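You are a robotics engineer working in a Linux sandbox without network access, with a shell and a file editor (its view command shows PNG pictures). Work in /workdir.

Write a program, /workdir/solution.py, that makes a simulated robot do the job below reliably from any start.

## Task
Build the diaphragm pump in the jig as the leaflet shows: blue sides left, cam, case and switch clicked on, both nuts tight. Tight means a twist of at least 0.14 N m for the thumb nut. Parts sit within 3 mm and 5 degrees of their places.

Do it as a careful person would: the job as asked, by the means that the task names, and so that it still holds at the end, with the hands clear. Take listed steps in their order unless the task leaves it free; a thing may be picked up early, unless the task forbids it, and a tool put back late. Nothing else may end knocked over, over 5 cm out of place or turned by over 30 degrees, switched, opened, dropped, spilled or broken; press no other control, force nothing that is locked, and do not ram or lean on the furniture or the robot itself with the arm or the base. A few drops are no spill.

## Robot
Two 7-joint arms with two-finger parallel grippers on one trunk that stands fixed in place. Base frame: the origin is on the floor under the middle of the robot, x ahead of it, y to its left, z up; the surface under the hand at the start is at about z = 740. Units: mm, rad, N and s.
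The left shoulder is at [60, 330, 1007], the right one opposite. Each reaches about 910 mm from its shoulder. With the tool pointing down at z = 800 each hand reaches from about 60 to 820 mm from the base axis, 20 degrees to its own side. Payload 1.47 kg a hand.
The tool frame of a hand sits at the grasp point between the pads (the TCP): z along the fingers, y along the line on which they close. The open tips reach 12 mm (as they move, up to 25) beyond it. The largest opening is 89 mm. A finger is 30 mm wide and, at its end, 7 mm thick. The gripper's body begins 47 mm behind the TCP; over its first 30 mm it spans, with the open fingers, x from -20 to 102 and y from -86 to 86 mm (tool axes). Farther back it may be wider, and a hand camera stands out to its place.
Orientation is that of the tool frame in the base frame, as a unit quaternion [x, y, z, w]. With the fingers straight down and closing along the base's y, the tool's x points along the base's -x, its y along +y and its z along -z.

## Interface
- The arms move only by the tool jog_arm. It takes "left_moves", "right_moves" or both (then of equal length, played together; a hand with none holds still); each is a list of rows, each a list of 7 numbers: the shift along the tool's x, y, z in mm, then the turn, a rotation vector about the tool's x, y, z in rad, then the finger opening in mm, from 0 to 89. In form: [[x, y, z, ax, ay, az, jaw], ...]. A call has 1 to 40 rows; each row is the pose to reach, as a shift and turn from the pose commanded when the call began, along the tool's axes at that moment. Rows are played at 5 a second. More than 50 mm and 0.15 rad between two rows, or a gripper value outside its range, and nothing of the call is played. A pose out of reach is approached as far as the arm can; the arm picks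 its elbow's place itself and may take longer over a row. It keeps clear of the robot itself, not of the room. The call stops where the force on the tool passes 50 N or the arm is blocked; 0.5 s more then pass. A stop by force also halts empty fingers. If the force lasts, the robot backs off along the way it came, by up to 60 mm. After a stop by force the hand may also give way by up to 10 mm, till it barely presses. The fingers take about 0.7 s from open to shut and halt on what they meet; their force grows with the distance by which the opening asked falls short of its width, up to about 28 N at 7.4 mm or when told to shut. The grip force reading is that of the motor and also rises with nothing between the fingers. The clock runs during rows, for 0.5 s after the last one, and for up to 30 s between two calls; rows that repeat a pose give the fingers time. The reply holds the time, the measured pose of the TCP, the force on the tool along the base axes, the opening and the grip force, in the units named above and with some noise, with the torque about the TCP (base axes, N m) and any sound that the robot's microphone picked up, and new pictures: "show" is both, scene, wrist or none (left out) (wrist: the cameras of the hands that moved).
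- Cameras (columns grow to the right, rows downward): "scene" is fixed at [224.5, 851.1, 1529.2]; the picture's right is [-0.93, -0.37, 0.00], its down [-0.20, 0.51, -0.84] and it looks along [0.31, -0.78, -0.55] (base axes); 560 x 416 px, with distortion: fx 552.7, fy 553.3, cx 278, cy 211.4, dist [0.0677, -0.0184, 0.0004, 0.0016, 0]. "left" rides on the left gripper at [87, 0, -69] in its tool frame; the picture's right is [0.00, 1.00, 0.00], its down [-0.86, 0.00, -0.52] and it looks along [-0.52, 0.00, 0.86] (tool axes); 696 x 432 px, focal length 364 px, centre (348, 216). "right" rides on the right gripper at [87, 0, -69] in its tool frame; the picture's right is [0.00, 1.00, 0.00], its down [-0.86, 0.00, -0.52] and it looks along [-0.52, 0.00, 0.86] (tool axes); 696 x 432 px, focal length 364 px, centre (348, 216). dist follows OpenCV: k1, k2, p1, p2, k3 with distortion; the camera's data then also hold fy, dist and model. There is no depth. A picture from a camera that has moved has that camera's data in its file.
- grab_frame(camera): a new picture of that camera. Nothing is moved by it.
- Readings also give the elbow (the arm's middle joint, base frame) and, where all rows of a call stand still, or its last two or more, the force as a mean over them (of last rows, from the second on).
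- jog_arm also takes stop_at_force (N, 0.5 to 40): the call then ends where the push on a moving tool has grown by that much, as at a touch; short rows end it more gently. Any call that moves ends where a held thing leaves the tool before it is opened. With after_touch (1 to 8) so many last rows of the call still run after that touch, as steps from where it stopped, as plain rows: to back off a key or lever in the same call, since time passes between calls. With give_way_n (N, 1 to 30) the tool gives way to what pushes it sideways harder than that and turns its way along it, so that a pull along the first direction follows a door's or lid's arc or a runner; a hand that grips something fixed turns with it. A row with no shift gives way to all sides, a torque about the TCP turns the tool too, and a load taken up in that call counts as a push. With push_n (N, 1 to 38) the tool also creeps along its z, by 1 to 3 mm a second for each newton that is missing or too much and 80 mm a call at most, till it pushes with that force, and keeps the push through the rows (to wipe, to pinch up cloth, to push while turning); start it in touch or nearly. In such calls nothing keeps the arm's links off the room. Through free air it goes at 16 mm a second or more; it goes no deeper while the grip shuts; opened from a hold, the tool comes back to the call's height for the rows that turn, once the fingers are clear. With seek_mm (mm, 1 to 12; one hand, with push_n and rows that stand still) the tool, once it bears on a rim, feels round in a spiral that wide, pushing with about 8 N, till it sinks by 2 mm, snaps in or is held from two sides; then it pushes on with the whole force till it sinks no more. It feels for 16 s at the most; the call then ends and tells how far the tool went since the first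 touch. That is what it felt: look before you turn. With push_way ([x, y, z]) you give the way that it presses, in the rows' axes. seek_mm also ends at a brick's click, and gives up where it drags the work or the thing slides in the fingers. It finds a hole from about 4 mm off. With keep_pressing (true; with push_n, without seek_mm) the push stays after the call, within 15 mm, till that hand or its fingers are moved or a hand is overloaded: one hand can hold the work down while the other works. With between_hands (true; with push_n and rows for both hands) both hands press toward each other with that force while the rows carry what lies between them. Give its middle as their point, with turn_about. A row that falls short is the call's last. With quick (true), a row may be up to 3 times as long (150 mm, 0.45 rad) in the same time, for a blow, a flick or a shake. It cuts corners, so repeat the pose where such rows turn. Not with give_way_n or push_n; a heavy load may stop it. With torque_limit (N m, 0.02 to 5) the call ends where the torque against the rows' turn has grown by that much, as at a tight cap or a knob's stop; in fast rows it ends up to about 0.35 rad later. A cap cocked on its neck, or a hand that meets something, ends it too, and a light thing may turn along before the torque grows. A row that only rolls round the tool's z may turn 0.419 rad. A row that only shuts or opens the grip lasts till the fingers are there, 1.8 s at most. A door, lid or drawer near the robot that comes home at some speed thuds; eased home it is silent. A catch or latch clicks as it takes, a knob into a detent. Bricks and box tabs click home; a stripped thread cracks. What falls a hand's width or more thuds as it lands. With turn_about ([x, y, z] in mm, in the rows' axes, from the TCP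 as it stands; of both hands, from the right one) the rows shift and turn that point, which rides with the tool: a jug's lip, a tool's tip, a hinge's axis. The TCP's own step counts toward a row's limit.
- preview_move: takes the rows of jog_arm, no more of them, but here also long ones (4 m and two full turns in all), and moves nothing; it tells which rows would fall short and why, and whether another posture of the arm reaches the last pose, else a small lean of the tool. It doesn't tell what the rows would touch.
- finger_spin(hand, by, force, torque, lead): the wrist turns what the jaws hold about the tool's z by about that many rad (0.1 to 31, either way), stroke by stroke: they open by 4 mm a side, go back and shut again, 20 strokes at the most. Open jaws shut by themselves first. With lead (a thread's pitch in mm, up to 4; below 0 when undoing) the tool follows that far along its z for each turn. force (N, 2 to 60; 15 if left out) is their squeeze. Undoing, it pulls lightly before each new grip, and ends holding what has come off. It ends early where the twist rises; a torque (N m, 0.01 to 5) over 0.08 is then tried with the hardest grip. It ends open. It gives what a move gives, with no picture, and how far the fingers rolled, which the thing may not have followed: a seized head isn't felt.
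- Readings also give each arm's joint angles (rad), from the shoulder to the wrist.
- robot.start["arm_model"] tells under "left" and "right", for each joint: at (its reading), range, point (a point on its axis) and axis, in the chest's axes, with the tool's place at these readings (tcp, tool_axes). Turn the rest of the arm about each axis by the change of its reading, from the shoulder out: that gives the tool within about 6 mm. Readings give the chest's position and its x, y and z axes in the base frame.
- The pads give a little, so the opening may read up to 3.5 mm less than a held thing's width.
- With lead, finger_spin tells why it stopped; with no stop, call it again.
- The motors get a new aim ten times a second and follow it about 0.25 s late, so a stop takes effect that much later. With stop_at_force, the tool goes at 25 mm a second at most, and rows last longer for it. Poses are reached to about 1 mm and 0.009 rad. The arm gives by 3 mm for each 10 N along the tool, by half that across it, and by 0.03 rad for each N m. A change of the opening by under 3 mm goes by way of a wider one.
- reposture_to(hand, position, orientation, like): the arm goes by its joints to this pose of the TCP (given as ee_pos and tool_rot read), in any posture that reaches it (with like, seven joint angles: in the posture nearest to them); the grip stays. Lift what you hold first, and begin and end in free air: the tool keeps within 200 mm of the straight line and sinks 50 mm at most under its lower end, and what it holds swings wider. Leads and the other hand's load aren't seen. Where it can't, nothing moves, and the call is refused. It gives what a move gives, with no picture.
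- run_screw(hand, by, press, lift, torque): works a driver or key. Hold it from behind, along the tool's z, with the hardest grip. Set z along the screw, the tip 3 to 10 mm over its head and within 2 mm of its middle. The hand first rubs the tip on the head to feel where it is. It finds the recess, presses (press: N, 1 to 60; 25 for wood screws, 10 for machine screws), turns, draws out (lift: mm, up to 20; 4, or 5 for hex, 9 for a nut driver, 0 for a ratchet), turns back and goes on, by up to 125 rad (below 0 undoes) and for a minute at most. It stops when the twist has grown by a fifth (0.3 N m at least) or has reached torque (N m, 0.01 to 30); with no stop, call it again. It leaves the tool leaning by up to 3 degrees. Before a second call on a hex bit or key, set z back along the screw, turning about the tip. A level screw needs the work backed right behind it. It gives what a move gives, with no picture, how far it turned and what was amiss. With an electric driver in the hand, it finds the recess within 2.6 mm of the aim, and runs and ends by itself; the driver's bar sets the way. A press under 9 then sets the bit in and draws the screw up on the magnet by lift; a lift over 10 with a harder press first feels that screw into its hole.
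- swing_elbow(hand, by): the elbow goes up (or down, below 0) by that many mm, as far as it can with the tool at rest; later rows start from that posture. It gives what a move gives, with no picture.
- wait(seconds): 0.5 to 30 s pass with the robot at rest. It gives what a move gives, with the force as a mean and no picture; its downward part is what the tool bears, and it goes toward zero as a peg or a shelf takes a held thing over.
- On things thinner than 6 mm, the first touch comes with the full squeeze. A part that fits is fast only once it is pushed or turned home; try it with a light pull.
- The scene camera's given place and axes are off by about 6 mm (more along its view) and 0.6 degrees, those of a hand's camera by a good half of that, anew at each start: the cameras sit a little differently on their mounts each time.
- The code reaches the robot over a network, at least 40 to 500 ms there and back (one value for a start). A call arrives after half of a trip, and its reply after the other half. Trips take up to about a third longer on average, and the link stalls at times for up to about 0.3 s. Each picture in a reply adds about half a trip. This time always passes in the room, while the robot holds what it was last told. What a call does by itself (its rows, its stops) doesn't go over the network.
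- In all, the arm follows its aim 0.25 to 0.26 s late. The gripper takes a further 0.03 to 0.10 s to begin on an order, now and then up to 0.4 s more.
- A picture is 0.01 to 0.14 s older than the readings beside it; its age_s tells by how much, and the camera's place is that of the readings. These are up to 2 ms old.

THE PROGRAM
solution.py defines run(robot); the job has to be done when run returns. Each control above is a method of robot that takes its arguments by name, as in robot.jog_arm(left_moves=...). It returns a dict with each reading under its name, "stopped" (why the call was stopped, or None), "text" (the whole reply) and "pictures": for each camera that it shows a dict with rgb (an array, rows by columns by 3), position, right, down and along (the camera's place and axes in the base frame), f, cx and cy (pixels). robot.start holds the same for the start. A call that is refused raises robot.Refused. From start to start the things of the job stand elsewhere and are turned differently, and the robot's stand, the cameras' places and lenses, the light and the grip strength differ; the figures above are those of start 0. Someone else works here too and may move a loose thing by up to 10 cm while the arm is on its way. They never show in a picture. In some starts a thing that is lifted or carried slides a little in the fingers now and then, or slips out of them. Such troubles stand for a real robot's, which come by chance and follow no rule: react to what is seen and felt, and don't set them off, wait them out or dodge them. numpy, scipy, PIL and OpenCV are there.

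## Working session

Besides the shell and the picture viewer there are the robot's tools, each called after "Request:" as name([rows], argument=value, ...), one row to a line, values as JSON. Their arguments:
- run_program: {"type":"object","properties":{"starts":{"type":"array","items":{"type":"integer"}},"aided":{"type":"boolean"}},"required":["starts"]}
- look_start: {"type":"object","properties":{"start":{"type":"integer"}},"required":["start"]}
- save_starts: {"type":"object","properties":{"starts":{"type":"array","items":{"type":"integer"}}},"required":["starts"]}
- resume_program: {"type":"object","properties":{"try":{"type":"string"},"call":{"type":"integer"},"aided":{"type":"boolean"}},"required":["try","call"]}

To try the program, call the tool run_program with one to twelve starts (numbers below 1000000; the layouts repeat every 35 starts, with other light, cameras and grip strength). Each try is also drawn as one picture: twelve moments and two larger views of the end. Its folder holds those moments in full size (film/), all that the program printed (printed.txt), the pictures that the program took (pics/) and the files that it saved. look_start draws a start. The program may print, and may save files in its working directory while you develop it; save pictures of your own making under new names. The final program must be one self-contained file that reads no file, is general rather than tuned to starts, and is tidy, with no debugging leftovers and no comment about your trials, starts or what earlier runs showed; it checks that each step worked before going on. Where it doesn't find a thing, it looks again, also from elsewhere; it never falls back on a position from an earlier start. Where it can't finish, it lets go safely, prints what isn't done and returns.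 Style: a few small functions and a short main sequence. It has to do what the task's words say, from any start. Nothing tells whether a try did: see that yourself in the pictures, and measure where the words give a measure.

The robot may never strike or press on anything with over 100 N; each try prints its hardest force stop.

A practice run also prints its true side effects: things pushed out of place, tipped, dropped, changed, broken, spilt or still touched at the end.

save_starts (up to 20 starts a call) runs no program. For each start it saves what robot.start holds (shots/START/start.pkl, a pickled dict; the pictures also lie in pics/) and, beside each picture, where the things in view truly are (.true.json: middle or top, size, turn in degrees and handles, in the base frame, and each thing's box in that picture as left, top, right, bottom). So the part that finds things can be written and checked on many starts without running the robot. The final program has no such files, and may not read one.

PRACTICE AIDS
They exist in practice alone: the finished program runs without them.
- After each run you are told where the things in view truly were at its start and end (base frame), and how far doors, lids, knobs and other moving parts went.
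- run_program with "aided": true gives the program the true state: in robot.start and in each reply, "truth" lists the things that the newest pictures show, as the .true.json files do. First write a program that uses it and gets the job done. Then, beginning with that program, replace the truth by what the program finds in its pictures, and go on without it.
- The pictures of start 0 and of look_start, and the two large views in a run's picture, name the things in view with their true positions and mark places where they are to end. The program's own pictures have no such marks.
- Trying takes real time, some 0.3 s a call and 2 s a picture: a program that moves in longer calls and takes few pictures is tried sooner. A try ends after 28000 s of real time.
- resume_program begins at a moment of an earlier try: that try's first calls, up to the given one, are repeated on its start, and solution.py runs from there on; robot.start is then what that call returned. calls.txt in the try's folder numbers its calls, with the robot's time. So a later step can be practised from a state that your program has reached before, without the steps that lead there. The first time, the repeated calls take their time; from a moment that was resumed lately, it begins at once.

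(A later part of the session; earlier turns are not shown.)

```bash
cd /workdir; ls; ls src dev; cat src/a_model.py
```

```text
__pycache__
dev
pics
runs
shots
solution.py
src
start0
view
dev:
b.sh
base.py
c1.py
cal7.pkl
edge.py
harness.py
he0_left.pkl
he0_right.pkl
j1.py
j2.py
lg.sh
lib.py
logv.py
mont.py
mv.py
rs.py
t1.py
t2.py
t3.py
t4.py
t5.py
t6.py
t7.py
v1.py
v2.py
v3.py
v4.py
v5.py
v6.py
x0.py
x1.py
xlib.py

src:
a_model.py
b_see.py
c_hand.py
d_bench.py
"""Builds the diaphragm pump in its jig, as the leaflet shows. Units: mm, rad, N.

A pose is a 4 x 4 matrix. A part's frame sits in the middle of its underside; in the built
pump all frames are parallel to the jig's, whose y axis points to the blue side.
"""
from dataclasses import dataclass, field

import cv2
import numpy as np
from numpy.linalg import inv, norm
from scipy.optimize import least_squares
from scipy.spatial.transform import Rotation

TABLE = 740.0
TURN = 2 * np.pi
QUARTER = TURN / 4
FLIP = np.diag([-1.0, 1.0, -1.0, 1.0])          # turns an upright frame into a tool that points down


class Trouble(Exception):
    """A step did not work out."""


# ---------------------------------------------------------------- geometry

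def pose(x=0.0, y=0.0, z=0.0, yaw=0.0):
    return twist([x, y, z, 0, 0, yaw])


def twist(step):
    """The pose given by a shift and a rotation vector."""
    matrix = np.eye(4)
    matrix[:3, :3] = cv2.Rodrigues(np.array(step[3:], float))[0]
    matrix[:3, 3] = step[:3]
    return matrix


def untwist(matrix):
    return np.r_[matrix[:3, 3], Rotation.from_matrix(matrix[:3, :3]).as_rotvec()]


def apply(matrix, points):
    points = np.asarray(points)
    return (points.reshape(-1, 3) @ matrix[:3, :3].T + matrix[:3, 3]).reshape(points.shape)


def yaw_of(matrix):
    return np.arctan2(-matrix[0, 1], matrix[1, 1])


def tilt_of(matrix):
    return np.arccos(min(1.0, abs(matrix[2, 2])))


def apart(one, other):
    """The level distance between two poses."""
    return norm(one[:2, 3] - other[:2, 3])


def raised(matrix, by):
    return pose(z=by) @ matrix


def grid(*axes):
    return np.stack(np.meshgrid(*axes, indexing="ij"), -1).reshape(-1, len(axes))


def ring(radius, z, centre=(0, 0), count=24):
    angles = (np.arange(count) + 0.5) * TURN / count
    return np.c_[centre[0] + radius * np.cos(angles), centre[1] + radius * np.sin(angles), np.full(count, z)]


def oblong(half_x, half_y, z, corner=0.5, count=64):
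    """The outline of a rectangle with round corners."""
    rays = ring(1, 0, count=count)[:, :2]
    half = np.array([half_x, half_y])
    points = rays / np.abs(rays / half).max(1, keepdims=True)
    core = np.clip(points, corner - half, half - corner)
    return np.c_[core + corner * (points - core) / norm(points - core, axis=1, keepdims=True), np.full(count, z)]


def flatted(radius, half, z, count=48):
    """The outline of a disc with two flats that face along x."""
    points = ring(radius, z, count=count)
    points[:, :2] *= np.minimum(1, half / np.abs(points[:, :1]))
    return points


def edges(*loops):
    """Pairs of a point and the direction of the outline there, without the sharp corners."""
    pairs = []
    for loop in loops:
        ahead, behind = np.roll(loop, -1, 0) - loop, loop - np.roll(loop, 1, 0)
        ahead, behind = (v / norm(v, axis=1, keepdims=True) for v in (ahead, behind))
        pairs.append(np.stack([loop, ahead + behind], 1)[(ahead * behind).sum(1) > 0.84])
    return np.concatenate(pairs)


def tip_reach(opening):
    """How far the finger tips stand beyond the TCP."""
    return np.sqrt(55 ** 2 - (opening / 2 - 9) ** 2) - 29.7


def spots(z, *places):
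    return np.array([(x, y, z) for x, y in places], float)


# ---------------------------------------------------------------- the parts

STUDS = ((-19, 19), (19, -19))
BLUE_POCKET, RED_POCKET = (0, 11), (0, -11)
FREE_CORNERS = ((19, 19), (-19, -19))


@dataclass(frozen=True)
class Grip:
    """A way to hold a part: the fingers close along its y axis turned by the angle."""
    angle: float
    width: float
    low: float                      # height of the finger tips over the part's underside
    aside: float = 0.0              # shift of the fingers along their own breadth

    def tool(self, lean=0.0):
        """The tool's pose in the part's frame; a lean tips it over the fingers' lower corner."""
        corner = -15 * np.sign(lean)
        tipped = twist([corner + np.clip(30 * lean, -9, 9), 0, 0, 0, -lean, 0]) @ pose(-corner, 0, tip_reach(self.width))
        return pose(yaw=self.angle) @ pose(self.aside, 0, self.low) @ tipped @ FLIP


def both_ways(angles, width, low, aside=0.0):
    """Each grip with the camera on the one side and on the other."""
    return [Grip(angle + flip, width, low, aside * np.cos(flip)) for angle in angles for flip in (0, np.pi)]


@dataclass(eq=False)
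class Kind:
    """What one sort of part looks like, and how it can be carried."""
    name: str
    symmetry: int                   # turns that look alike; 0 for a round part
    outline: np.ndarray             # the rim of its main top face
    marks: list                     # (colour, points); the first set looks alike at any turn
    edges: np.ndarray               # sharp lines, for the exact pose
    grips: list = field(default_factory=list)
    extras: list = field(default_factory=list)      # rims of what stands out from the body

    @property
    def height(self):
        return self.outline[0, 2]

    @property
    def rims(self):
        return [self.outline, *self.extras]

    @property
    def radius(self):
        return norm(np.concatenate(self.rims)[:, :2], axis=1).max()

    @property
    def turns(self):
        count = self.symmetry or 32
        return [pose(yaw=TURN * k / count) for k in range(count)]


def plate(name, symmetry, height, marks, lines=(), grips=both_ways((0, QUARTER), 52, 3), extras=()):
    outline = oblong(26, 26, height, 5)
    holes = [ring(2.8, height, stud, 14) for stud in STUDS]
    return Kind(name, symmetry, outline, marks, edges(outline, *holes, *lines), grips, list(extras))


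def valve(name, colour):
    marks = [("dark", ring(1.8, 16, count=4)), (colour, ring(5.7, 14.5, count=12))]
    return Kind(name, 0, ring(7, 16), marks, edges(ring(4, 16)), [Grip(0, 14, 4)])


def brass(name, radius, height, bore):
    marks = [("brass", ring(bore + 2, height, count=8)), ("brass", ring(radius - 2, height, count=12))]
    lines = edges(ring(radius, height, count=32), ring(bore, height, count=16))
    return Kind(name, 0, ring(radius, height), marks, lines, [Grip(0, round(2 * radius), 2.5)])


JIG = Kind(
    "jig", 1, oblong(36, 58, 6),
    [("light", ring(24, 30, count=12)), ("blue", oblong(10, 4, 6, count=8) + (0, 50, 0)),
     ("red", oblong(10, 4, 6, count=8) - (0, 50, 0)), ("light", oblong(27, 31, 30, count=24))],
    edges(oblong(30.1, 34.1, 30), oblong(36, 57.9, 6), flatted(18.4, 15.4, 30),
          oblong(14, 10, 6, count=40) + (0, 46, 0), oblong(14, 10, 6, count=40) - (0, 46, 0)),
    extras=[oblong(30, 34, 30), oblong(31, 52, 10)])
MOTOR = Kind(
    "motor", 2, flatted(18, 15, 50),
    [("light", ring(10, 50, count=8)), ("light", flatted(16, 13, 50, 24))],
    edges(flatted(18, 14.9, 49.3), ring(6.5, 53)),
    both_ways([QUARTER], 30, 30) + both_ways([0], 36, 30), [ring(6.5, 53), ring(2, 64)])
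CAM = brass("cam", 8, 11, 1.9)
CASE = Kind(
    "crank case", 2, oblong(26, 26, 20.3, 5),
    [("dark", ring(22, 20, count=12)),
     *(("light", np.array([(*stud, z) for z in (32, 42, 52, 62)])) for stud in STUDS),
     ("dark", oblong(24, 24, 20, 5, 24))],
    edges(oblong(26, 26, 20.3, 5), ring(19, 20.3, count=32)),
    both_ways((0, QUARTER), 52, 9), [ring(2.5, 71, stud) for stud in STUDS])
WOBBLE = Kind(
    "wobble plate", 0, ring(17, 17),
    [("orange", ring(4, 17, count=6)), ("orange", ring(15, 17, count=16))],
    edges(ring(17, 16, count=48)), [Grip(0, 34, 7)])
HOLDER = plate(
    "diaphragm holder", 2, 14,
    [("dark", ring(17.5, 14, count=12)), ("light", oblong(23.5, 23.5, 14, 2, 24)),
     ("light", spots(14, *FREE_CORNERS))], [ring(20.1, 14, count=40)])
VALVE_PLATE = plate(
    "valve plate", 1, 12,
    [("light", ring(23.5, 12, count=12)), ("blue", ring(8.6, 12, BLUE_POCKET, 8)),
     ("red", ring(8.6, 12, RED_POCKET, 8)), ("light", oblong(23.5, 23.5, 12, 2, 24))],
    [ring(10, 12, pocket) for pocket in (BLUE_POCKET, RED_POCKET)])
BLUE_VALVE = valve("blue inlet valve", "blue")
RED_VALVE = valve("red outlet valve", "red")
HEAD = plate(
    "pump head", 1, 16,
    [("dark", ring(14, 16, count=12)), ("blue", spots(11, (0, 36), (0, 39), (0, 41))),
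     ("red", spots(11, (0, -36), (0, -39), (0, -41))), ("dark", oblong(24, 24, 16, 5, 24))],
    grips=both_ways([QUARTER], 52, 3) + both_ways((0, np.pi), 52, 3, 25), extras=[oblong(7, 43, 15), ring(5, 23)])
NUT = brass("thumb nut", 10.8, 14, 2.7)
SWITCH = Kind(
    "pressure switch", 0, ring(11, 22),
    [("light", ring(1.5, 26.5, count=4)), ("green", ring(6.5, 26, count=12))],
    edges(ring(3.5, 26.6)), [Grip(0, 22, 6)], [ring(7, 27)])


@dataclass(eq=False)
class Step:
    """One picture of the leaflet: a part, its seat in the jig's frame and the grips that fit there."""
    kind: Kind
    seat: np.ndarray
    grips: list
    clicks: bool = False


ANY_ANGLE = np.arange(4) * QUARTER / 2
STEPS = [
    Step(MOTOR, pose(z=6), MOTOR.grips[:2]),
    Step(CAM, pose(z=59), both_ways(ANY_ANGLE, 16, 2.5), clicks=True),
    Step(CASE, pose(z=50), CASE.grips, clicks=True),
    Step(WOBBLE, pose(z=64), both_ways([-QUARTER / 2], 34, 9.5)),
    Step(HOLDER, pose(z=70), HOLDER.grips),
    Step(VALVE_PLATE, pose(z=84), VALVE_PLATE.grips),
    Step(BLUE_VALVE, pose(*BLUE_POCKET, 90), both_ways([0.7], 14, 8.8, 11)),
    Step(RED_VALVE, pose(*RED_POCKET, 90), both_ways([0.7], 14, 8.8, -11)),
    Step(HEAD, pose(z=96), HEAD.grips[:2]),
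    *(Step(NUT, pose(*stud, 112), both_ways(ANY_ANGLE, 22, 7)) for stud in STUDS),
    Step(SWITCH, pose(z=112), both_ways([-QUARTER / 2], 22, 6), clicks=True),
]
```

```bash
cd /workdir; cat src/b_see.py src/c_hand.py
```

```text
# ---------------------------------------------------------------- seeing

# Each colour as (brightness, red over green, blue over green), in logs, against the green mat.
COLOURS = {
    "mat": [(0, 0, 0), (-0.6, 0.02, 0.02), (0.35, 0.08, 0.05)],
    "light": [(0.65, 0.31, 0.17), (1.0, 0.31, 0.15)],
    "dark": [(-0.15, 0.32, 0.17), (-0.7, 0.3, 0.17)],
    "red": [(0, 1.1, 0.07), (0.4, 0.85, 0.15)],
    "blue": [(0.1, -0.1, 0.65), (0.5, 0.05, 0.5)],
    "orange": [(0.55, 0.74, -0.45)],
    "brass": [(0.2, 0.55, -0.7), (0.7, 0.45, -0.3)],
    "green": [(0.35, -0.18, -0.22)],
}


def colour_shares(rgb):
    """For each colour, a map of how surely each pixel has it."""
    logs = np.log(cv2.GaussianBlur(rgb.astype(np.float32), (0, 0), 0.6) + 8)
    tone = np.dstack([logs.mean(2), logs[..., 0] - logs[..., 1], logs[..., 2] - logs[..., 1]])
    greenish = (tone[..., 1] < -0.15) & (tone[..., 2] < 0.08)
    if greenish.any():
        tone -= np.median(tone[greenish], axis=0)
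    gaps = np.array([np.min([((tone - np.float32(sample)) ** 2) @ np.float32([0.12, 1, 1]) for sample in samples], 0)
                     for samples in COLOURS.values()])
    shares = np.exp((gaps.min(0) - gaps) / 0.02)
    return dict(zip(COLOURS, shares / shares.sum(0)))


class View:
    """A hand camera's picture, with the pose that the tool had."""

    def __init__(self, picture, tool, mount, opening):
        self.rgb = picture["rgb"].astype(np.float32)
        self.focal, self.centre = picture["f"], np.array([picture["cx"], picture["cy"]]) - 0.5
        self.tool, self.mount = tool, mount
        self.clear = np.ones(self.rgb.shape[:2], np.uint8)
        self.colours = colour_shares(self.rgb)
        for side in (-1, 1):
            for outer, short in ((9, -0.5), (30, 38)):
                corners = grid((-16, 16), side * (opening / 2 + np.array([-1, outer])), (-60, tip_reach(opening) - short))
                self.hide(apply(tool, corners))

    @property
    def eye(self):
        return (self.tool @ self.mount)[:3, 3]

    def project(self, points, mount=None):
        seen = apply(inv(self.tool @ (self.mount if mount is None else mount)), points)
        return seen[..., :2] / np.maximum(seen[..., 2:], 1) * self.focal + self.centre

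    def hide(self, points):
        """Leaves out the part of the picture that a thing covers."""
        cv2.fillConvexPoly(self.clear, cv2.convexHull(np.int32(self.project(points))), 0)
        for share in self.colours.values():
            share *= self.clear

    def sample(self, layer, points):
        """A map's values at points of the room; nought outside the picture."""
        column, row = np.moveaxis(np.rint(self.project(points)).astype(int), -1, 0)
        inside = (row >= 0) & (row < layer.shape[0]) & (column >= 0) & (column < layer.shape[1])
        return layer[row * inside, column * inside] * inside


def laid_out(points, places):
    """The points of a part for each of many places (x, y, yaw)."""
    cos, sin = np.cos(places[:, 2:]), np.sin(places[:, 2:])
    x, y = points[:, 0], points[:, 1]
    return np.stack([places[:, :1] + cos * x - sin * y, places[:, 1:2] + sin * x + cos * y,
                     np.broadcast_to(points[:, 2] + TABLE, (len(places), len(points)))], -1)


def likeness(view, kind, places):
    """How well the colours fit the part at each place, from 0 to 1."""
    score = np.ones(len(places))
    for colour, points in kind.marks:
        live = score > 0.06
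        score[live] *= view.sample(view.colours[colour], laid_out(points, places[live])).mean(1)
    live = score > 0.06
    rim = kind.outline[::2] * (1, 1, 0)
    around = laid_out(rim * (1 + 2.5 / norm(rim, axis=1, keepdims=True)), places[live])
    outward = around[..., :2] - places[live, None, :2]
    around[..., 2] += kind.height * ((outward * (view.eye[:2] - around[..., :2])).sum(-1) < 0)
    score[live] *= view.sample(view.clear - view.colours[kind.marks[-1][0]], around).mean(1) ** 2
    return score * live


def detect(view, kind, places, count=1):
    """The best few (likeness, pose) of a part that stands on the table at one of the places (x, y)."""
    places = np.c_[places, np.zeros(len(places))]
    colour, points = kind.marks[0]
    for probes, least in ((points[:1], 0.05), (points[::3], 0.2), (points, 0.45)):
        places = places[view.sample(view.colours[colour], laid_out(probes, places)).mean(1) > least]
    beyond = ring(kind.radius + 6, kind.height, count=12)
    places = places[view.sample(view.colours[colour], laid_out(beyond, places)).mean(1) < 0.55]
    yaws = np.arange(0, TURN / kind.symmetry, 0.1) if kind.symmetry else [0.0]
    scores = np.array([likeness(view, kind, places + (0, 0, yaw)) for yaw in yaws])
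    places[:, 2], scores = np.take(yaws, scores.argmax(0)), scores.max(0)
    shifts = np.linspace(-2, 2, 7)
    fine = grid(shifts, shifts, np.linspace(-0.1, 0.1, 9) if kind.symmetry else [0])
    found = []
    while len(found) < count and scores.any():
        best = places[scores.argmax()]
        near = likeness(view, kind, best + fine)
        x, y, yaw = np.average(best + fine, 0, (near / near.max()) ** 20)
        found.append((near.max(), pose(x, y, TABLE, yaw)))
        scores[norm(places[:, :2] - best[:2], axis=1) < kind.radius] = 0
    return found


def trace(view, mount, lines, reach):
    """Looks across each expected edge for the real one: its pixels, normals and whether it showed."""
    pixels = view.project(lines[:, 0], mount)
    along = view.project(lines[:, 0] + 0.01 * lines[:, 1], mount) - pixels
    along /= norm(along, axis=1, keepdims=True) + 1e-12
    across = along[:, ::-1] * (1, -1)
    steps = np.arange(-reach - 1, reach + 1.01, 0.25)
    cuts = [np.float32(pixels[:, None] + across[:, None] * steps[:, None] + along[:, None] * by) for by in (-1, 0, 1)]
    profile = np.mean([cv2.remap(view.rgb, cut, None, cv2.INTER_CUBIC) for cut in cuts], 0)
    slope, steps = norm(profile[:, 6:] - profile[:, :-6], axis=2), steps[3:-3]
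    peak = (slope * np.exp(-0.5 * (steps / reach) ** 2))[:, 1:-1].argmax(1) + 1
    before, top, after = (slope[np.arange(len(peak)), peak + by] for by in (-1, 0, 1))
    offset = steps[peak] + 0.25 * np.clip(0.5 * (after - before) / np.maximum(2 * top - before - after, 1e-6), -1, 1)
    clear = cv2.remap(view.clear, cuts[1], None, cv2.INTER_NEAREST).all(1)
    showed = (top > 4 + 0.08 * profile.mean((1, 2))) & (top >= np.maximum(before, after))
    return pixels + across * offset[:, None], across, clear & showed, clear


def fit(views, lines, guess, spread, mount_spread=None, reaches=(4, 3, 2, 1.5)):
    """Moves a guessed pose (and the camera's mount, if asked) till the edges lie on the pictures'.

    The spreads tell how far off each of the six coordinates may be. Returns the pose, the mount
    and the share of the unhidden edges that were met.
    """
    scale = np.r_[spread, () if mount_spread is None else mount_spread]

    def state(values):
        moved = values * scale
        part = guess @ twist(moved[:6])
        mount = views[0].mount if mount_spread is None else views[0].mount @ twist(moved[6:])
        return part, mount

    def misses(values):
        part, mount = state(values)
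        points = apply(part, lines[:, 0])
        return np.concatenate([((view.project(points, mount) - pixels) * across).sum(1)[showed]
                               for view, (pixels, across, showed, _) in zip(views, traces)])

    def softened(values):
        miss = misses(values)
        return np.r_[np.sign(miss) * soft * np.sqrt(np.log1p((miss / soft) ** 2)), 0.5 * values]

    values = np.zeros(len(scale))
    for reach in reaches:
        part, mount = state(values)
        placed = np.stack([apply(part, lines[:, 0]), lines[:, 1] @ part[:3, :3].T], 1)
        traces, soft = [trace(view, mount, placed, reach) for view in views], reach / 4
        values = least_squares(softened, values, max_nfev=12).x
    met = (np.abs(misses(values)) < 0.8).sum() / max(8, sum(clear.sum() for *_, clear in traces))
    return (*state(values), met)


# ---------------------------------------------------------------- the hands

WRIST_BACK, WRIST_ASIDE, ARM_REACH = 246.8, 76.0, 645.0
ROLL_RANGE = (0.1, TURN - 1.2)                  # the wrist's free turn, from the arm's heading
ELBOW_OUT = [-1.2, 0.8, 1.5, 2.1, -0.8, 1.1, -2.4]


class Hand:
    """One arm with its gripper and camera."""

    def __init__(self, robot, side):
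        self.robot, self.side, self.sign = robot, side, 1 if side == "left" else -1
        start = robot.start
        self.shoulder = np.add(start["chest position"], start["arm_model"][side]["point"][0])
        self.note(start)
        self.aim, self.opening = self.tool, 89.0
        self.given_mount = inv(self.tool) @ self.camera_of(start["pictures"][side])
        self.mount = self.given_mount

    @staticmethod
    def camera_of(picture):
        camera = pose(*picture["position"])
        camera[:3, :3] = Rotation.from_matrix(np.c_[picture["right"], picture["down"], picture["along"]]).as_matrix()
        return camera

    def note(self, reply):
        self.reply, self.width = reply, reply[self.side + "_width"]
        self.tool = pose(*reply[self.side + "_ee_pos"])
        self.tool[:3, :3] = Rotation.from_quat(reply[self.side + "_tool_rot"]).as_matrix()

    def heading(self, place):
        return np.arctan2(place[1] - self.shoulder[1], place[0] - self.shoulder[0])

    def roll(self, tool):
        """The wrist's turn for a tool pose; 0 has the camera on the shoulder's side."""
        return (self.sign * (yaw_of(tool) - self.heading(tool[:2, 3])) + 0.6) % TURN - 0.6

    def upright(self, place, roll):
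        return pose(*place, self.heading(place) + self.sign * roll) @ FLIP

    def leaned(self, tool, lean, pivot=None):
        """The pose with the fingers leaning away from the shoulder."""
        heading, pivot = self.heading(tool[:2, 3]), tool[:3, 3] if pivot is None else pivot
        return twist([*pivot, lean * np.sin(heading), -lean * np.cos(heading), 0]) @ pose(*-pivot) @ tool

    def reaches(self, tool, spare=0.0):
        to_wrist = apply(inv(tool), self.shoulder) + (0, 0, WRIST_BACK)
        return np.hypot(to_wrist[2], norm(to_wrist[:2]) - WRIST_ASIDE) < ARM_REACH - spare

    def within_reach(self, tool):
        """The pose, leaned as little as the arm's length allows."""
        for lean in np.arange(0, 0.8, 0.01):
            if self.reaches(self.leaned(tool, lean), 3):
                break
        return self.leaned(tool, lean)

    def play(self, poses, opening=None, **options):
        """Moves through the poses, a row each; tells why it stopped, or None."""
        self.opening = self.opening if opening is None else float(np.clip(opening, 0, 89))
        for first in range(0, len(poses), 40):
            part = poses[first:first + 40]
            rows = [[*untwist(inv(self.aim) @ goal).tolist(), self.opening] for goal in part]
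            self.note(self.robot.jog_arm(**{self.side + "_moves": rows}, **options))
            error = untwist(inv(part[-1]) @ self.tool)
            lost = self.reply["stopped"] or "push_n" in options or norm(error[:3]) > 4 or norm(error[3:]) > 0.03
            self.aim = self.tool if lost else part[-1] @ twist(0.3 * error)
            if self.reply["stopped"]:
                break
        return self.reply["stopped"]

    def line(self, goal, step=25.0):
        """Poses on the straight way from here to the goal."""
        change = untwist(inv(self.aim) @ goal)
        count = int(max(norm(change[:3]) / step, norm(change[3:]) / 0.1)) + 1
        return [self.aim @ twist(change * (k + 1) / count) for k in range(count)]

    def way(self, goal, height):
        """Poses that rise to the height, cross over with the wrist in its range, and sink to the goal."""
        ends = [self.aim, goal]
        places, rolls = np.array([end[:3, 3] for end in ends]), [self.roll(end) for end in ends]
        tilts = np.array([untwist(end @ inv(self.upright(place, roll)))[3:] for end, place, roll in zip(ends, places, rolls)])
        height = max(height, *places[:, 2])
        poses = []
        for (z0, z1), (s0, s1) in (((places[0, 2], height), (0, 0)), ((height, height), (0, 1)), ((height, places[1, 2]), (1, 1))):
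            rows = max(abs(z1 - z0), (s1 - s0) * max(apart(*ends), 250 * abs(rolls[1] - rolls[0]), 400 * norm(tilts[1] - tilts[0]))) / 20
            for share in (1 - np.cos(np.linspace(0, np.pi, int(rows + 1.9))[1:])) / 2:
                s = s0 + share * (s1 - s0)
                place = np.r_[(places[0] + s * (places[1] - places[0]))[:2], z0 + share * (z1 - z0)]
                tool = self.upright(place, rolls[0] + s * (rolls[1] - rolls[0]))
                tool[:3, :3] = twist([0, 0, 0, *(tilts[0] + s * (tilts[1] - tilts[0]))])[:3, :3] @ tool[:3, :3]
                poses.append(self.within_reach(tool))
        return poses + [goal]

    def travel(self, goal, height=0.0, opening=None):
        poses = self.way(goal, height)
        steps = []
        for before, after in zip([self.aim] + poses, poses):
            change = untwist(inv(before) @ after)
            count = int(max(norm(change[:3]) / 48, norm(change[3:]) / 0.14)) + 1
            steps += [before @ twist(change * (k + 1) / count) for k in range(count)]
        if self.play(steps, opening) or norm(self.tool[:3, 3] - goal[:3, 3]) > 6:
            raise Trouble(f"the {self.side} hand did not get where it was going")

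    def look(self):
        self.note(self.robot.wait(seconds=0.5))
        picture = self.robot.grab_frame(camera=self.side)["pictures"][self.side]
        tool = self.tool.copy()
        tool[:3, :3] = (self.camera_of(picture) @ inv(self.given_mount))[:3, :3]
        return View(picture, tool, self.mount, self.width)

    def facing(self, target, distance, roll, lean=0.0):
        """The pose from which the camera looks at the target."""
        for extra in np.arange(0, 0.8, 0.02):
            tool = self.leaned(self.upright(target, roll), lean + extra)
            tool[:3, 3] += target - apply(tool @ self.mount, (0, 0, distance))
            if self.reaches(tool, 3):
                break
        return tool

    @property
    def rest(self):
        return pose(400, 350 * self.sign, 960, self.sign * 0.3) @ FLIP

    def unfold(self):
        """Goes to the resting place with the elbow out, from where the whole table is reached."""
        self.note(self.robot.reposture_to(hand=self.side, position=self.rest[:3, 3].tolist(), like=ELBOW_OUT,
                                          orientation=Rotation.from_matrix(self.rest[:3, :3]).as_quat().tolist()))
        self.aim = self.tool
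```

```bash
cd /workdir; cat src/d_bench.py; cat dev/harness.py dev/b.sh dev/lg.sh dev/mv.py dev/lib.py
```

```text
# ---------------------------------------------------------------- the bench

CORNER, SIZE = np.array([220, -520]), (760, 1040)       # the map's first cell and its extent, a cell a millimetre
LOOKS_RIGHT = 0.4                                       # the least likeness that counts as a find
BOLDEST_FIRST = (HOLDER, VALVE_PLATE, HEAD, CASE, MOTOR, WOBBLE, SWITCH, CAM, NUT, BLUE_VALVE, RED_VALVE)


def cells(points):
    """The map's rows and columns for points of the room."""
    index = np.clip(np.rint(points[..., :2] - CORNER).astype(int), 0, np.subtract(SIZE, 1))
    return index[..., 0], index[..., 1]


def disc(radius):
    return cv2.getStructuringElement(cv2.MORPH_ELLIPSE, (2 * radius + 1,) * 2)


def gripper_points(opening, width):
    """Points on the gripper's lower side, from the opening down to the width, in the tool's frame."""
    tip, inner, outer = tip_reach(width), width / 2 + 2, opening / 2
    paired = [((-15, inner, tip - 40), (15, outer + 8.5, tip)), ((-12, inner, tip - 60), (12, outer + 18, tip - 38)),
              ((-20, 0, -47), (20, outer + 42, -47)), ((20, 0, -47), (104, 24, -47)), ((-42, 0, -77), (42, 55, -77))]
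    points = np.concatenate([grid(*(np.linspace(a, b, int(np.ceil((b - a) / 5)) + 1) for a, b in zip(*box))) for box in paired])
    return np.r_[points, points * (1, -1, 1)]


class Bench:
    """What is known of the table: the jig, the pump so far, the loose parts and what is in the way."""

    def __init__(self):
        self.jig = self.pump = None                     # the pump has a little play in the jig
        self.built, self.loose = [], {step: None for step in STEPS}
        self.mat, self.slopes = np.zeros(SIZE, bool), np.zeros(SIZE, np.float32)

    def things(self, without=None):
        """(kind, pose) of all that stands on the table."""
        loose = [(step.kind, place) for step, place in self.loose.items() if step is not without and place is not None]
        return [(JIG, self.jig), *((step.kind, self.pump @ step.seat) for step in self.built), *loose]

    def chart(self, views):
        """Maps the bare mat. Wide things beside it, like the leaflet, are taken to rise steeply from their rims."""
        ground = grid(*(first + np.arange(0, size, 2) + 0.5 for first, size in zip(CORNER, SIZE)), [TABLE])
        seen = np.max([view.sample(view.colours["mat"], ground) for view in views], 0).reshape(SIZE[0] // 2, -1) > 0.6
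        _, labels, sizes, _ = cv2.connectedComponentsWithStats(cv2.morphologyEx(np.uint8(seen), cv2.MORPH_OPEN, disc(1)))
        other = np.uint8(labels != 1 + sizes[1:, cv2.CC_STAT_AREA].argmax())
        wide = other & cv2.dilate(cv2.morphologyEx(other, cv2.MORPH_OPEN, disc(25)), disc(11))
        wide, other = (cv2.resize(mask, SIZE[::-1], interpolation=cv2.INTER_NEAREST) for mask in (wide, other))
        self.mat = other == 0
        self.slopes = (10 + 1.7 * cv2.distanceTransform(wide, cv2.DIST_L2, 5)) * wide

    def heights(self, things):
        """The map of how high things stand over the table."""
        heights = self.slopes.copy()
        for kind, place in things:
            for rim in kind.rims:
                mask = np.zeros(SIZE, np.uint8)
                rim = apply(place, rim)
                cv2.fillConvexPoly(mask, cv2.convexHull(np.int32(np.c_[cells(rim)[::-1]])), 1)
                np.maximum(heights, rim[:, 2].max() - TABLE, out=heights, where=mask > 0)
        return heights

    def room(self, things, tools, points, most=8):
        """How many millimetres the points keep from the things, for each pose of the tool."""
        heights = self.heights(things)
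        heights[heights == 0] = -100
        points = np.array([apply(tool, points) for tool in tools]).reshape(len(tools), -1, 3)
        index, room = cells(points), np.zeros(len(tools))
        for margin in range(1, most + 1):
            heights = cv2.dilate(heights, disc(1) if margin % 2 else np.ones((3, 3)))
            room += (points[..., 2] > TABLE + heights[index] + margin).all(1)
        return room

    def top_between(self, start, goal, without=None):
        """The height of the tallest thing near the straight way between two poses."""
        way = np.linspace(start[:2, 3], goal[:2, 3], 30)
        near = [(kind, place) for kind, place in self.things(without)
                if norm(way - place[:2, 3], axis=1).min() < kind.radius + 110]
        return max([TABLE + 30] + [place[2, 3] + rim[0, 2] for kind, place in near for rim in kind.rims])

    def places(self, kind, things, around=None, radius=None):
        """The spots of the table at which a part could stand."""
        places = grid(*(first + np.arange(0, size, 3 if kind.symmetry else 1.5) for first, size in zip(CORNER, SIZE)))
        if around is not None:
            places = places[norm(places - around[:2, 3], axis=1) < radius]
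        return places[cv2.dilate(np.uint8(self.heights(things) > 0), disc(4))[cells(places)] == 0]

    def hide_pump(self, view):
        for kind, place in self.things()[1:1 + len(self.built)]:
            rims = np.concatenate(kind.rims)
            view.hide(apply(place, np.r_[rims, rims * (1, 1, 0)] * (1.05, 1.05, 1)))

    def find_missing(self, views):
        """Looks in the pictures for the parts whose places aren't known."""
        for view in views:
            self.hide_pump(view)
        for step in sorted(self.loose, key=lambda step: BOLDEST_FIRST.index(step.kind)):
            if self.loose[step] is None:
                places = self.places(step.kind, self.things())
                finds = [find for view in views for find in detect(view, step.kind, places)]
                score, place = max(finds, key=lambda find: find[0], default=(0, None))
                self.loose[step] = place if score > LOOKS_RIGHT else None


# ---- dev harness
import pickle, io, base64, zlib, time, traceback
np.set_printoptions(precision=2, suppress=True, linewidth=190)
LOG = open('log.txt', 'w')
def log(*a):
    print(*a, file=LOG, flush=True)
class Proxy:
    def __init__(self, robot, n=0):
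        self._r, self.n, self.start, self.Refused, self.last, self.truth = robot, n, robot.start, robot.Refused, robot.start, {}
    def __getattr__(self, name):
        f = getattr(self._r, name)
        def call(**kw):
            self.n += 1
            r = f(**kw)
            if 'left_ee_pos' in r: self.last = r
            side = kw.get('hand') or ('left' if 'left_moves' in kw else 'right' if 'right_moves' in kw else None)
            opts = {k: v for k, v in kw.items() if not k.endswith('_moves')}
            if side and name not in ('preview_move', 'reposture_to') and (opts or r.get('stopped') or VERBOSE):
                extra = [l for l in r['text'].split('\n') if not l.startswith(('left_', 'right_', 'time_s', 'chest', 'left joints', 'right joints'))]
                log(f'   #{self.n} t{r["time_s"]:.0f} {name} {side} {opts} pos', np.array(r[side + '_ee_pos']), 'F', np.array(r[side + '_force']), 'T', np.array(r[side + '_wrist_torque']), 'w', r[side + '_width'], 'g', r[side + '_grasp_force'], '|', ' '.join(extra)[:400])
            return r
        return call
VERBOSE = False
_robot = [None]
def save(name, obj):
    named = {id(v): k for k, v in globals().items() if isinstance(v, Kind) or (isinstance(v, type) and v.__module__ == Kind.__module__)}
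    class P(pickle.Pickler):
        def persistent_id(self, o):
            return 'robot' if o is _robot[0] else named.get(id(o))
        def reducer_override(self, o):
            if id(type(o)) in named and not isinstance(o, (Kind, Proxy)):
                return type(o).__new__ if False else object.__new__, (type(o),), {k: v for k, v in o.__dict__.items() if k not in ('colours',) or True}
            return NotImplemented
    b = io.BytesIO(); P(b).dump((_robot[0].n, _n[0], obj))
    open(f'st_{name}_{_robot[0].n}.pkl', 'wb').write(zlib.compress(b.getvalue(), 1))
    log(f'== saved {name} at call {_robot[0].n}')
def restore(path):
    class U(pickle.Unpickler):
        def persistent_load(self, k):
            return _robot[0] if k == 'robot' else globals()[k]
    _robot[0].n, _n[0], obj = U(io.BytesIO(zlib.decompress(open(path, 'rb').read()))).load()
    return obj
_n = [0]
_look = Hand.look
def _logged_look(self, *a, **k):
    v = _look(self, *a, **k); _n[0] += 1
    pickle.dump(dict(side=self.side, pic=dict(rgb=v.rgb.astype('u1'), f=v.focal, cx=v.centre[0] + .5, cy=v.centre[1] + .5), tool=v.tool, mount=v.mount, opening=self.width, truth=self.reply.get('truth')), open(f'v{_n[0]:03d}.pkl', 'wb'))
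    log(f'   view {_n[0]} {self.side} call {_robot[0].n}')
    return v
Hand.look = _logged_look
def wrap(robot):
    _robot[0] = Proxy(robot)
    return _robot[0]

_travel = Hand.travel
def _logged_travel(self, goal, *a, **k):
    j0 = self.reply[self.side + '_joint angles']
    try:
        return _travel(self, goal, *a, **k)
    except Trouble:
        log('TRAVEL FAILED', self.side, 'goal', goal[:3, 3], 'roll', self.roll(goal), 'tilt', tilt_of(goal), 'at', self.tool[:3, 3], self.roll(self.tool), tilt_of(self.tool), 'joints', j0, '->', self.reply[self.side + '_joint angles'], self.reply[self.side + '_elbow'], '|', ' '.join(l for l in self.reply['text'].split('\n') if not l.startswith(('left_', 'right_', 'time_s', 'chest'))))
        raise
Hand.travel = _logged_travel

def resume(path, hands=lambda S: S['hands']):
    S = restore(path)
    r = _robot[0].wait(seconds=0.5)
    for h in hands(S):
        h.note(r); log('resync', h.side, untwist(inv(h.aim) @ h.tool)); h.aim = h.tool
    return S
#!/bin/sh
cd /workdir; cat src/a_model.py src/b_see.py src/c_hand.py dev/harness.py "$@" > solution.py; python -m py_compile solution.py
#!/bin/sh
d=$(ls -d /workdir/runs/* | tail -1); echo $d; grep -v '  view' $d/log.txt | cut -c1-${1:-420}; grep '  view' $d/log.txt | awk '{printf "%s ", $2}'; tail -3 $d/printed.txt
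exec(open('/workdir/dev/lib.py').read())
run=sys.argv[1];ks=[int(a) for a in sys.argv[4:]]
mont([bgr(load(glob.glob(f'runs/{run}*')[0]+f'/v{k:03d}.pkl')) for k in ks],'view/a.png',int(sys.argv[2]),float(sys.argv[3]))
import sys,pickle,json,time,os,glob;sys.path.insert(0,'/workdir/dev')
exec(open('/workdir/src/a_model.py').read()+open('/workdir/src/b_see.py').read())
from mont import mont
np.set_printoptions(precision=2,suppress=True,linewidth=170)
K={'large motor':MOTOR,'wobble plate':WOBBLE,'diaphragm holder':HOLDER,'valve plate':VALVE_PLATE,'blue inlet valve':BLUE_VALVE,'red outlet valve':RED_VALVE,'pump head':HEAD,'brass cam':CAM,'crank case':CASE,'thumb nut':NUT,'pressure switch':SWITCH}
def load(f):
    d=pickle.load(open(f,'rb'));v=View(d['pic'],d['tool'],d['mount'],d['opening']);v.side=d['side'];v.truth=d.get('truth');v.opening=d['opening'];return v
def bgr(v): return np.ascontiguousarray(v.rgb.astype('u1')[...,::-1])
def crop(v,centre,half=60,scale=4,draw=(),gain=1.0):
    c=v.project(np.array([centre],float))[0]
    M=np.array([[scale,0,(half-c[0])*scale],[0,scale,(half-c[1])*scale]])
    im=cv2.warpAffine(np.clip(v.rgb[...,::-1]*gain,0,255).astype('u1'),M,(2*half*scale,2*half*scale),flags=cv2.INTER_CUBIC)
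    for pts,col in draw:
        for p in v.project(pts).reshape(-1,2):
            q=M@np.r_[p,1];cv2.circle(im,(int(round(q[0])),int(round(q[1]))),1,col,-1)
    return im
def truth(s):
    return json.load(open(f'/workdir/shots/{s%35}/pics/000_scene.true.json'))['things']
```

```bash
cd /workdir; cat dev/xlib.py dev/x1.py; cat dev/t7.py; cat dev/t5.py; cat dev/rs.py; ls runs
```

```text
import json
def truth_of(name, s=17):
    return [t for t in json.load(open(f'/workdir/shots/{s}/pics/000_scene.true.json'))['things'][:12] if name in t['name']]
def told(h, name):
    for t in h.reply.get('truth') or []:
        if name in t['name']: log('      truth', t['name'], t['centre'], t.get('yaw'), t.get('tilt'), t.get('foot_top_z'))
def locate(h, kind, xy, roll=0.3):
    V = []
    for r, d in ((roll, 170), (roll + 1.0, 140)):
        h.travel(high(h, np.r_[xy[:2], TABLE + kind.height], d, r, 0, 850), 930, 89); V.append(h.look())
    sc, P = detect(V[0], kind, np.subtract(xy[:2], 30), np.add(xy[:2], 30))[0]
    Q, _, met = fit(V, kind.edges, P, [2, 2, .3, .001, .001, .05 if kind.symmetry else 1e-6])
    log(kind.name, 'detect', round(sc, 2), untwist(P), 'fit', untwist(Q), round(met, 2))
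    return Q
def grip_for(h, P, seat, kind, tipz, width, angles, want=1.0, off=(0, 0)):
    best = None
    for a in angles:
        g = pose(*off, tipz + tip_reach(width), a) @ FLIP
        turns = [pose(yaw=TURN * k / kind.symmetry) for k in range(kind.symmetry)] if kind.symmetry else [pose(yaw=y) for y in np.arange(0, TURN, .1)]
        for t in turns:
            r0, r1 = h.roll(P @ t @ g), h.roll(seat @ g)
            if 0.0 < r0 < 5.0 and 0.0 < r1 < 5.0:
                c = abs(r0 - want) * .3 + abs(r1 - want)
                if best is None or c < best[0]: best = (c, P @ t, g)
    return best[1:]
def pick(h, P, g, width, extra=14):
    h.travel(pose(0, 0, 45) @ P @ g, 930, width + extra)
    h.play(h.line(P @ g, 12) + [P @ g], stop_at_force=8)
    v0 = h.look()
    h.play([h.aim] * 4, max(0, width - 12), show='none')
    v1 = h.look()
    held = inv(h.tool) @ P
    h.play(h.line(pose(0, 0, 40) @ h.aim, 15), show='none')
    return held, v0, v1
def in_hand(h, kind, held):
    v = h.look()
    Q, _, met = fit([v], kind.edges, v.tool @ held, [1.5, 1.5, .5, .01, .01, .03 if kind.symmetry else 1e-6])
    new = inv(v.tool) @ Q
    log('   in hand', untwist(inv(held) @ new), round(met, 2), 'held at', new[:3, 3], 'width', h.width)
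    return new
def peek(h, target, roll=0.3, lean=0.7, d=170, low=900):
    h.travel(high(h, np.array(target, float), d, roll, lean, low), 950, 89); v = h.look(); return v
def fit_part(S, h, kind, name, seat, entry, tipz, width, angles, push, want=.3, k=0, peeker=None, rel=14, seek=4, off=(0, 0), after=None):
    P = locate(h, kind, truth_of(name)[k]['centre'])
    P, g = grip_for(h, P, seat, kind, tipz, width, angles, want, off)
    held, *_ = pick(h, P, g, width)
    held = in_hand(h, kind, held)
    above = pose(0, 0, entry + 3 - seat[2, 3]) @ seat @ inv(held)
    h.travel(pose(0, 0, 15) @ above, 950)
    h.play(h.line(above, 6) + [above] * 2, show='none')
    log('part at', untwist(h.tool @ held)); held = in_hand(h, kind, held); told(h, name)
    save(name + '_above', S | dict(held=held))
    h.play(h.line(pose(0, 0, -1) @ seat @ inv(held), 4), stop_at_force=4)
    log('part at', untwist(h.tool @ held))
    if (h.tool @ held)[2, 3] > seat[2, 3] + 2: h.play([h.aim] * 2, push_n=push, seek_mm=seek)
    else: h.play([h.aim] * 5, push_n=push)
    log('part at', untwist(h.tool @ held)); in_hand(h, kind, held); told(h, name)
    if after: after(h, held)
    h.play([h.aim] * 3, width + rel, show='none')
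    h.play(h.line(pose(0, 0, 80) @ h.aim, 15), show='none')
    h.look(); told(h, name)
    save(name, S)

def high(h, target, d, roll, lean, low):
    while h.facing(target, d, roll, lean)[2, 3] < low: d += 5
    return h.facing(target, d, roll, lean)

def run(robot):
    robot = wrap(robot); robot.n = 0
    S = resume('/workdir/runs/018_start17/st_nut_tight_402.pkl')
    L, R = S['hands']; jig = S['jig']
    h = R
    h.play(h.line(pose(0, 0, 50) @ h.aim, 10), 34)
    def after(h, held):
        for p in (10, 15, 20, 25):
            h.play([h.aim] * 5, push_n=p)
            log('part at', untwist(h.tool @ held))
    fit_part(S, R, SWITCH, 'switch', jig @ pose(0, 0, 112), 859, 6, 22, (-np.pi / 4, 3 * np.pi / 4), 5, after=after)
    peek(R, (610, 25, 860), .3, -.2, 130, 930); peek(R, (610, 25, 860), .3, .5, 130, 930)
exec(open('/workdir/dev/t5.py').read().split("if __name__")[0]);exec(open('src/d_bench.py').read())
ims=[]
for s in SS:
    t0=time.time()
    V=views(s,range(1,25));T=truth(s)[:12];t1=time.time()
    B=Bench();B.jig=B.pump=cal[s,'left'][0];B.chart(V);t2=time.time();B.find_missing(V[:12])
    e=[]
    for st,P in B.loose.items():
        tr=[t for t in T if K[t['name']] is st.kind]
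        e.append(-1 if P is None else min(norm(P[:2,3]-t['centre'][:2]) for t in tr))
    print(s,np.array(e).round(1),round(t1-t0,1),round(t2-t1,1),round(time.time()-t2,1))
    H=B.heights(B.things());im=np.dstack([np.clip(H*3,0,255),B.mat*90,np.clip(H,0,255)+(H>0)*60]).clip(0,255).astype('u1')[::-1,::-1]
    ims.append(np.ascontiguousarray(im))
mont(ims,'view/a.png',4,.4)
exec(open('/workdir/dev/lib.py').read())
cal=pickle.load(open('dev/cal7.pkl','rb'))
def views(s,ks=range(1,25)):
    V=[load(f'runs/007_start{s}/v{k:03d}.pkl') for k in ks]
    for v in V: v.mount=cal[s,v.side][1]
    return V
SS=(1,2,4,5,8,10,13,14,16,27,33,34)
if __name__=='__main__':
  good={};bad={}
  t0=time.time()
  for s in SS:
    V=views(s,range(1,13));T=truth(s)[:12]
    for n,k in K.items():
        F=[(i,)+f for i,v in enumerate(V) for f in detect(v,k,(300,-420),(860,400),count=3)]
        tr=[t for t in T if t['name']==n]
        for t in tr: good.setdefault(n,[]).append(sorted([sc for i,sc,P in F if norm(P[:2,3]-t['centre'][:2])<5]+[0,0])[-2:][::-1])
        for i,sc,P in F:
            if all(norm(P[:2,3]-t['centre'][:2])>=5 for t in tr):
                near=min(T,key=lambda t:norm(P[:2,3]-t['centre'][:2]))
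                bad.setdefault(n,[]).append((round(float(sc),2),s,i,P[:2,3].round().tolist(),near['name'][:6] if norm(P[:2,3]-near['centre'][:2])<45 else ''))
  for n in K: print(n,np.array(good[n]).T,'\n     ',sorted(bad.get(n,[]),key=lambda x:-x[0])[:5])
  print(time.time()-t0)
import os
os.chdir('/tmp')
exec(''.join(open(f'/workdir/{f}').read() for f in ('src/a_model.py','src/b_see.py','src/c_hand.py','dev/harness.py')))
class R_: start={};Refused=Exception
wrap(R_())
003_start0
004_start0
005_start0
006_start17
007_start1
007_start10
007_start13
007_start14
007_start16
007_start2
007_start27
007_start33
007_start34
007_start4
007_start5
007_start8
008_start17
009_start17
010_start17
011_start17
012_start17
013_start17
014_start17
015_start17
016_start17
017_start17
018_start17
019_start17
020_start17
021_start17
```

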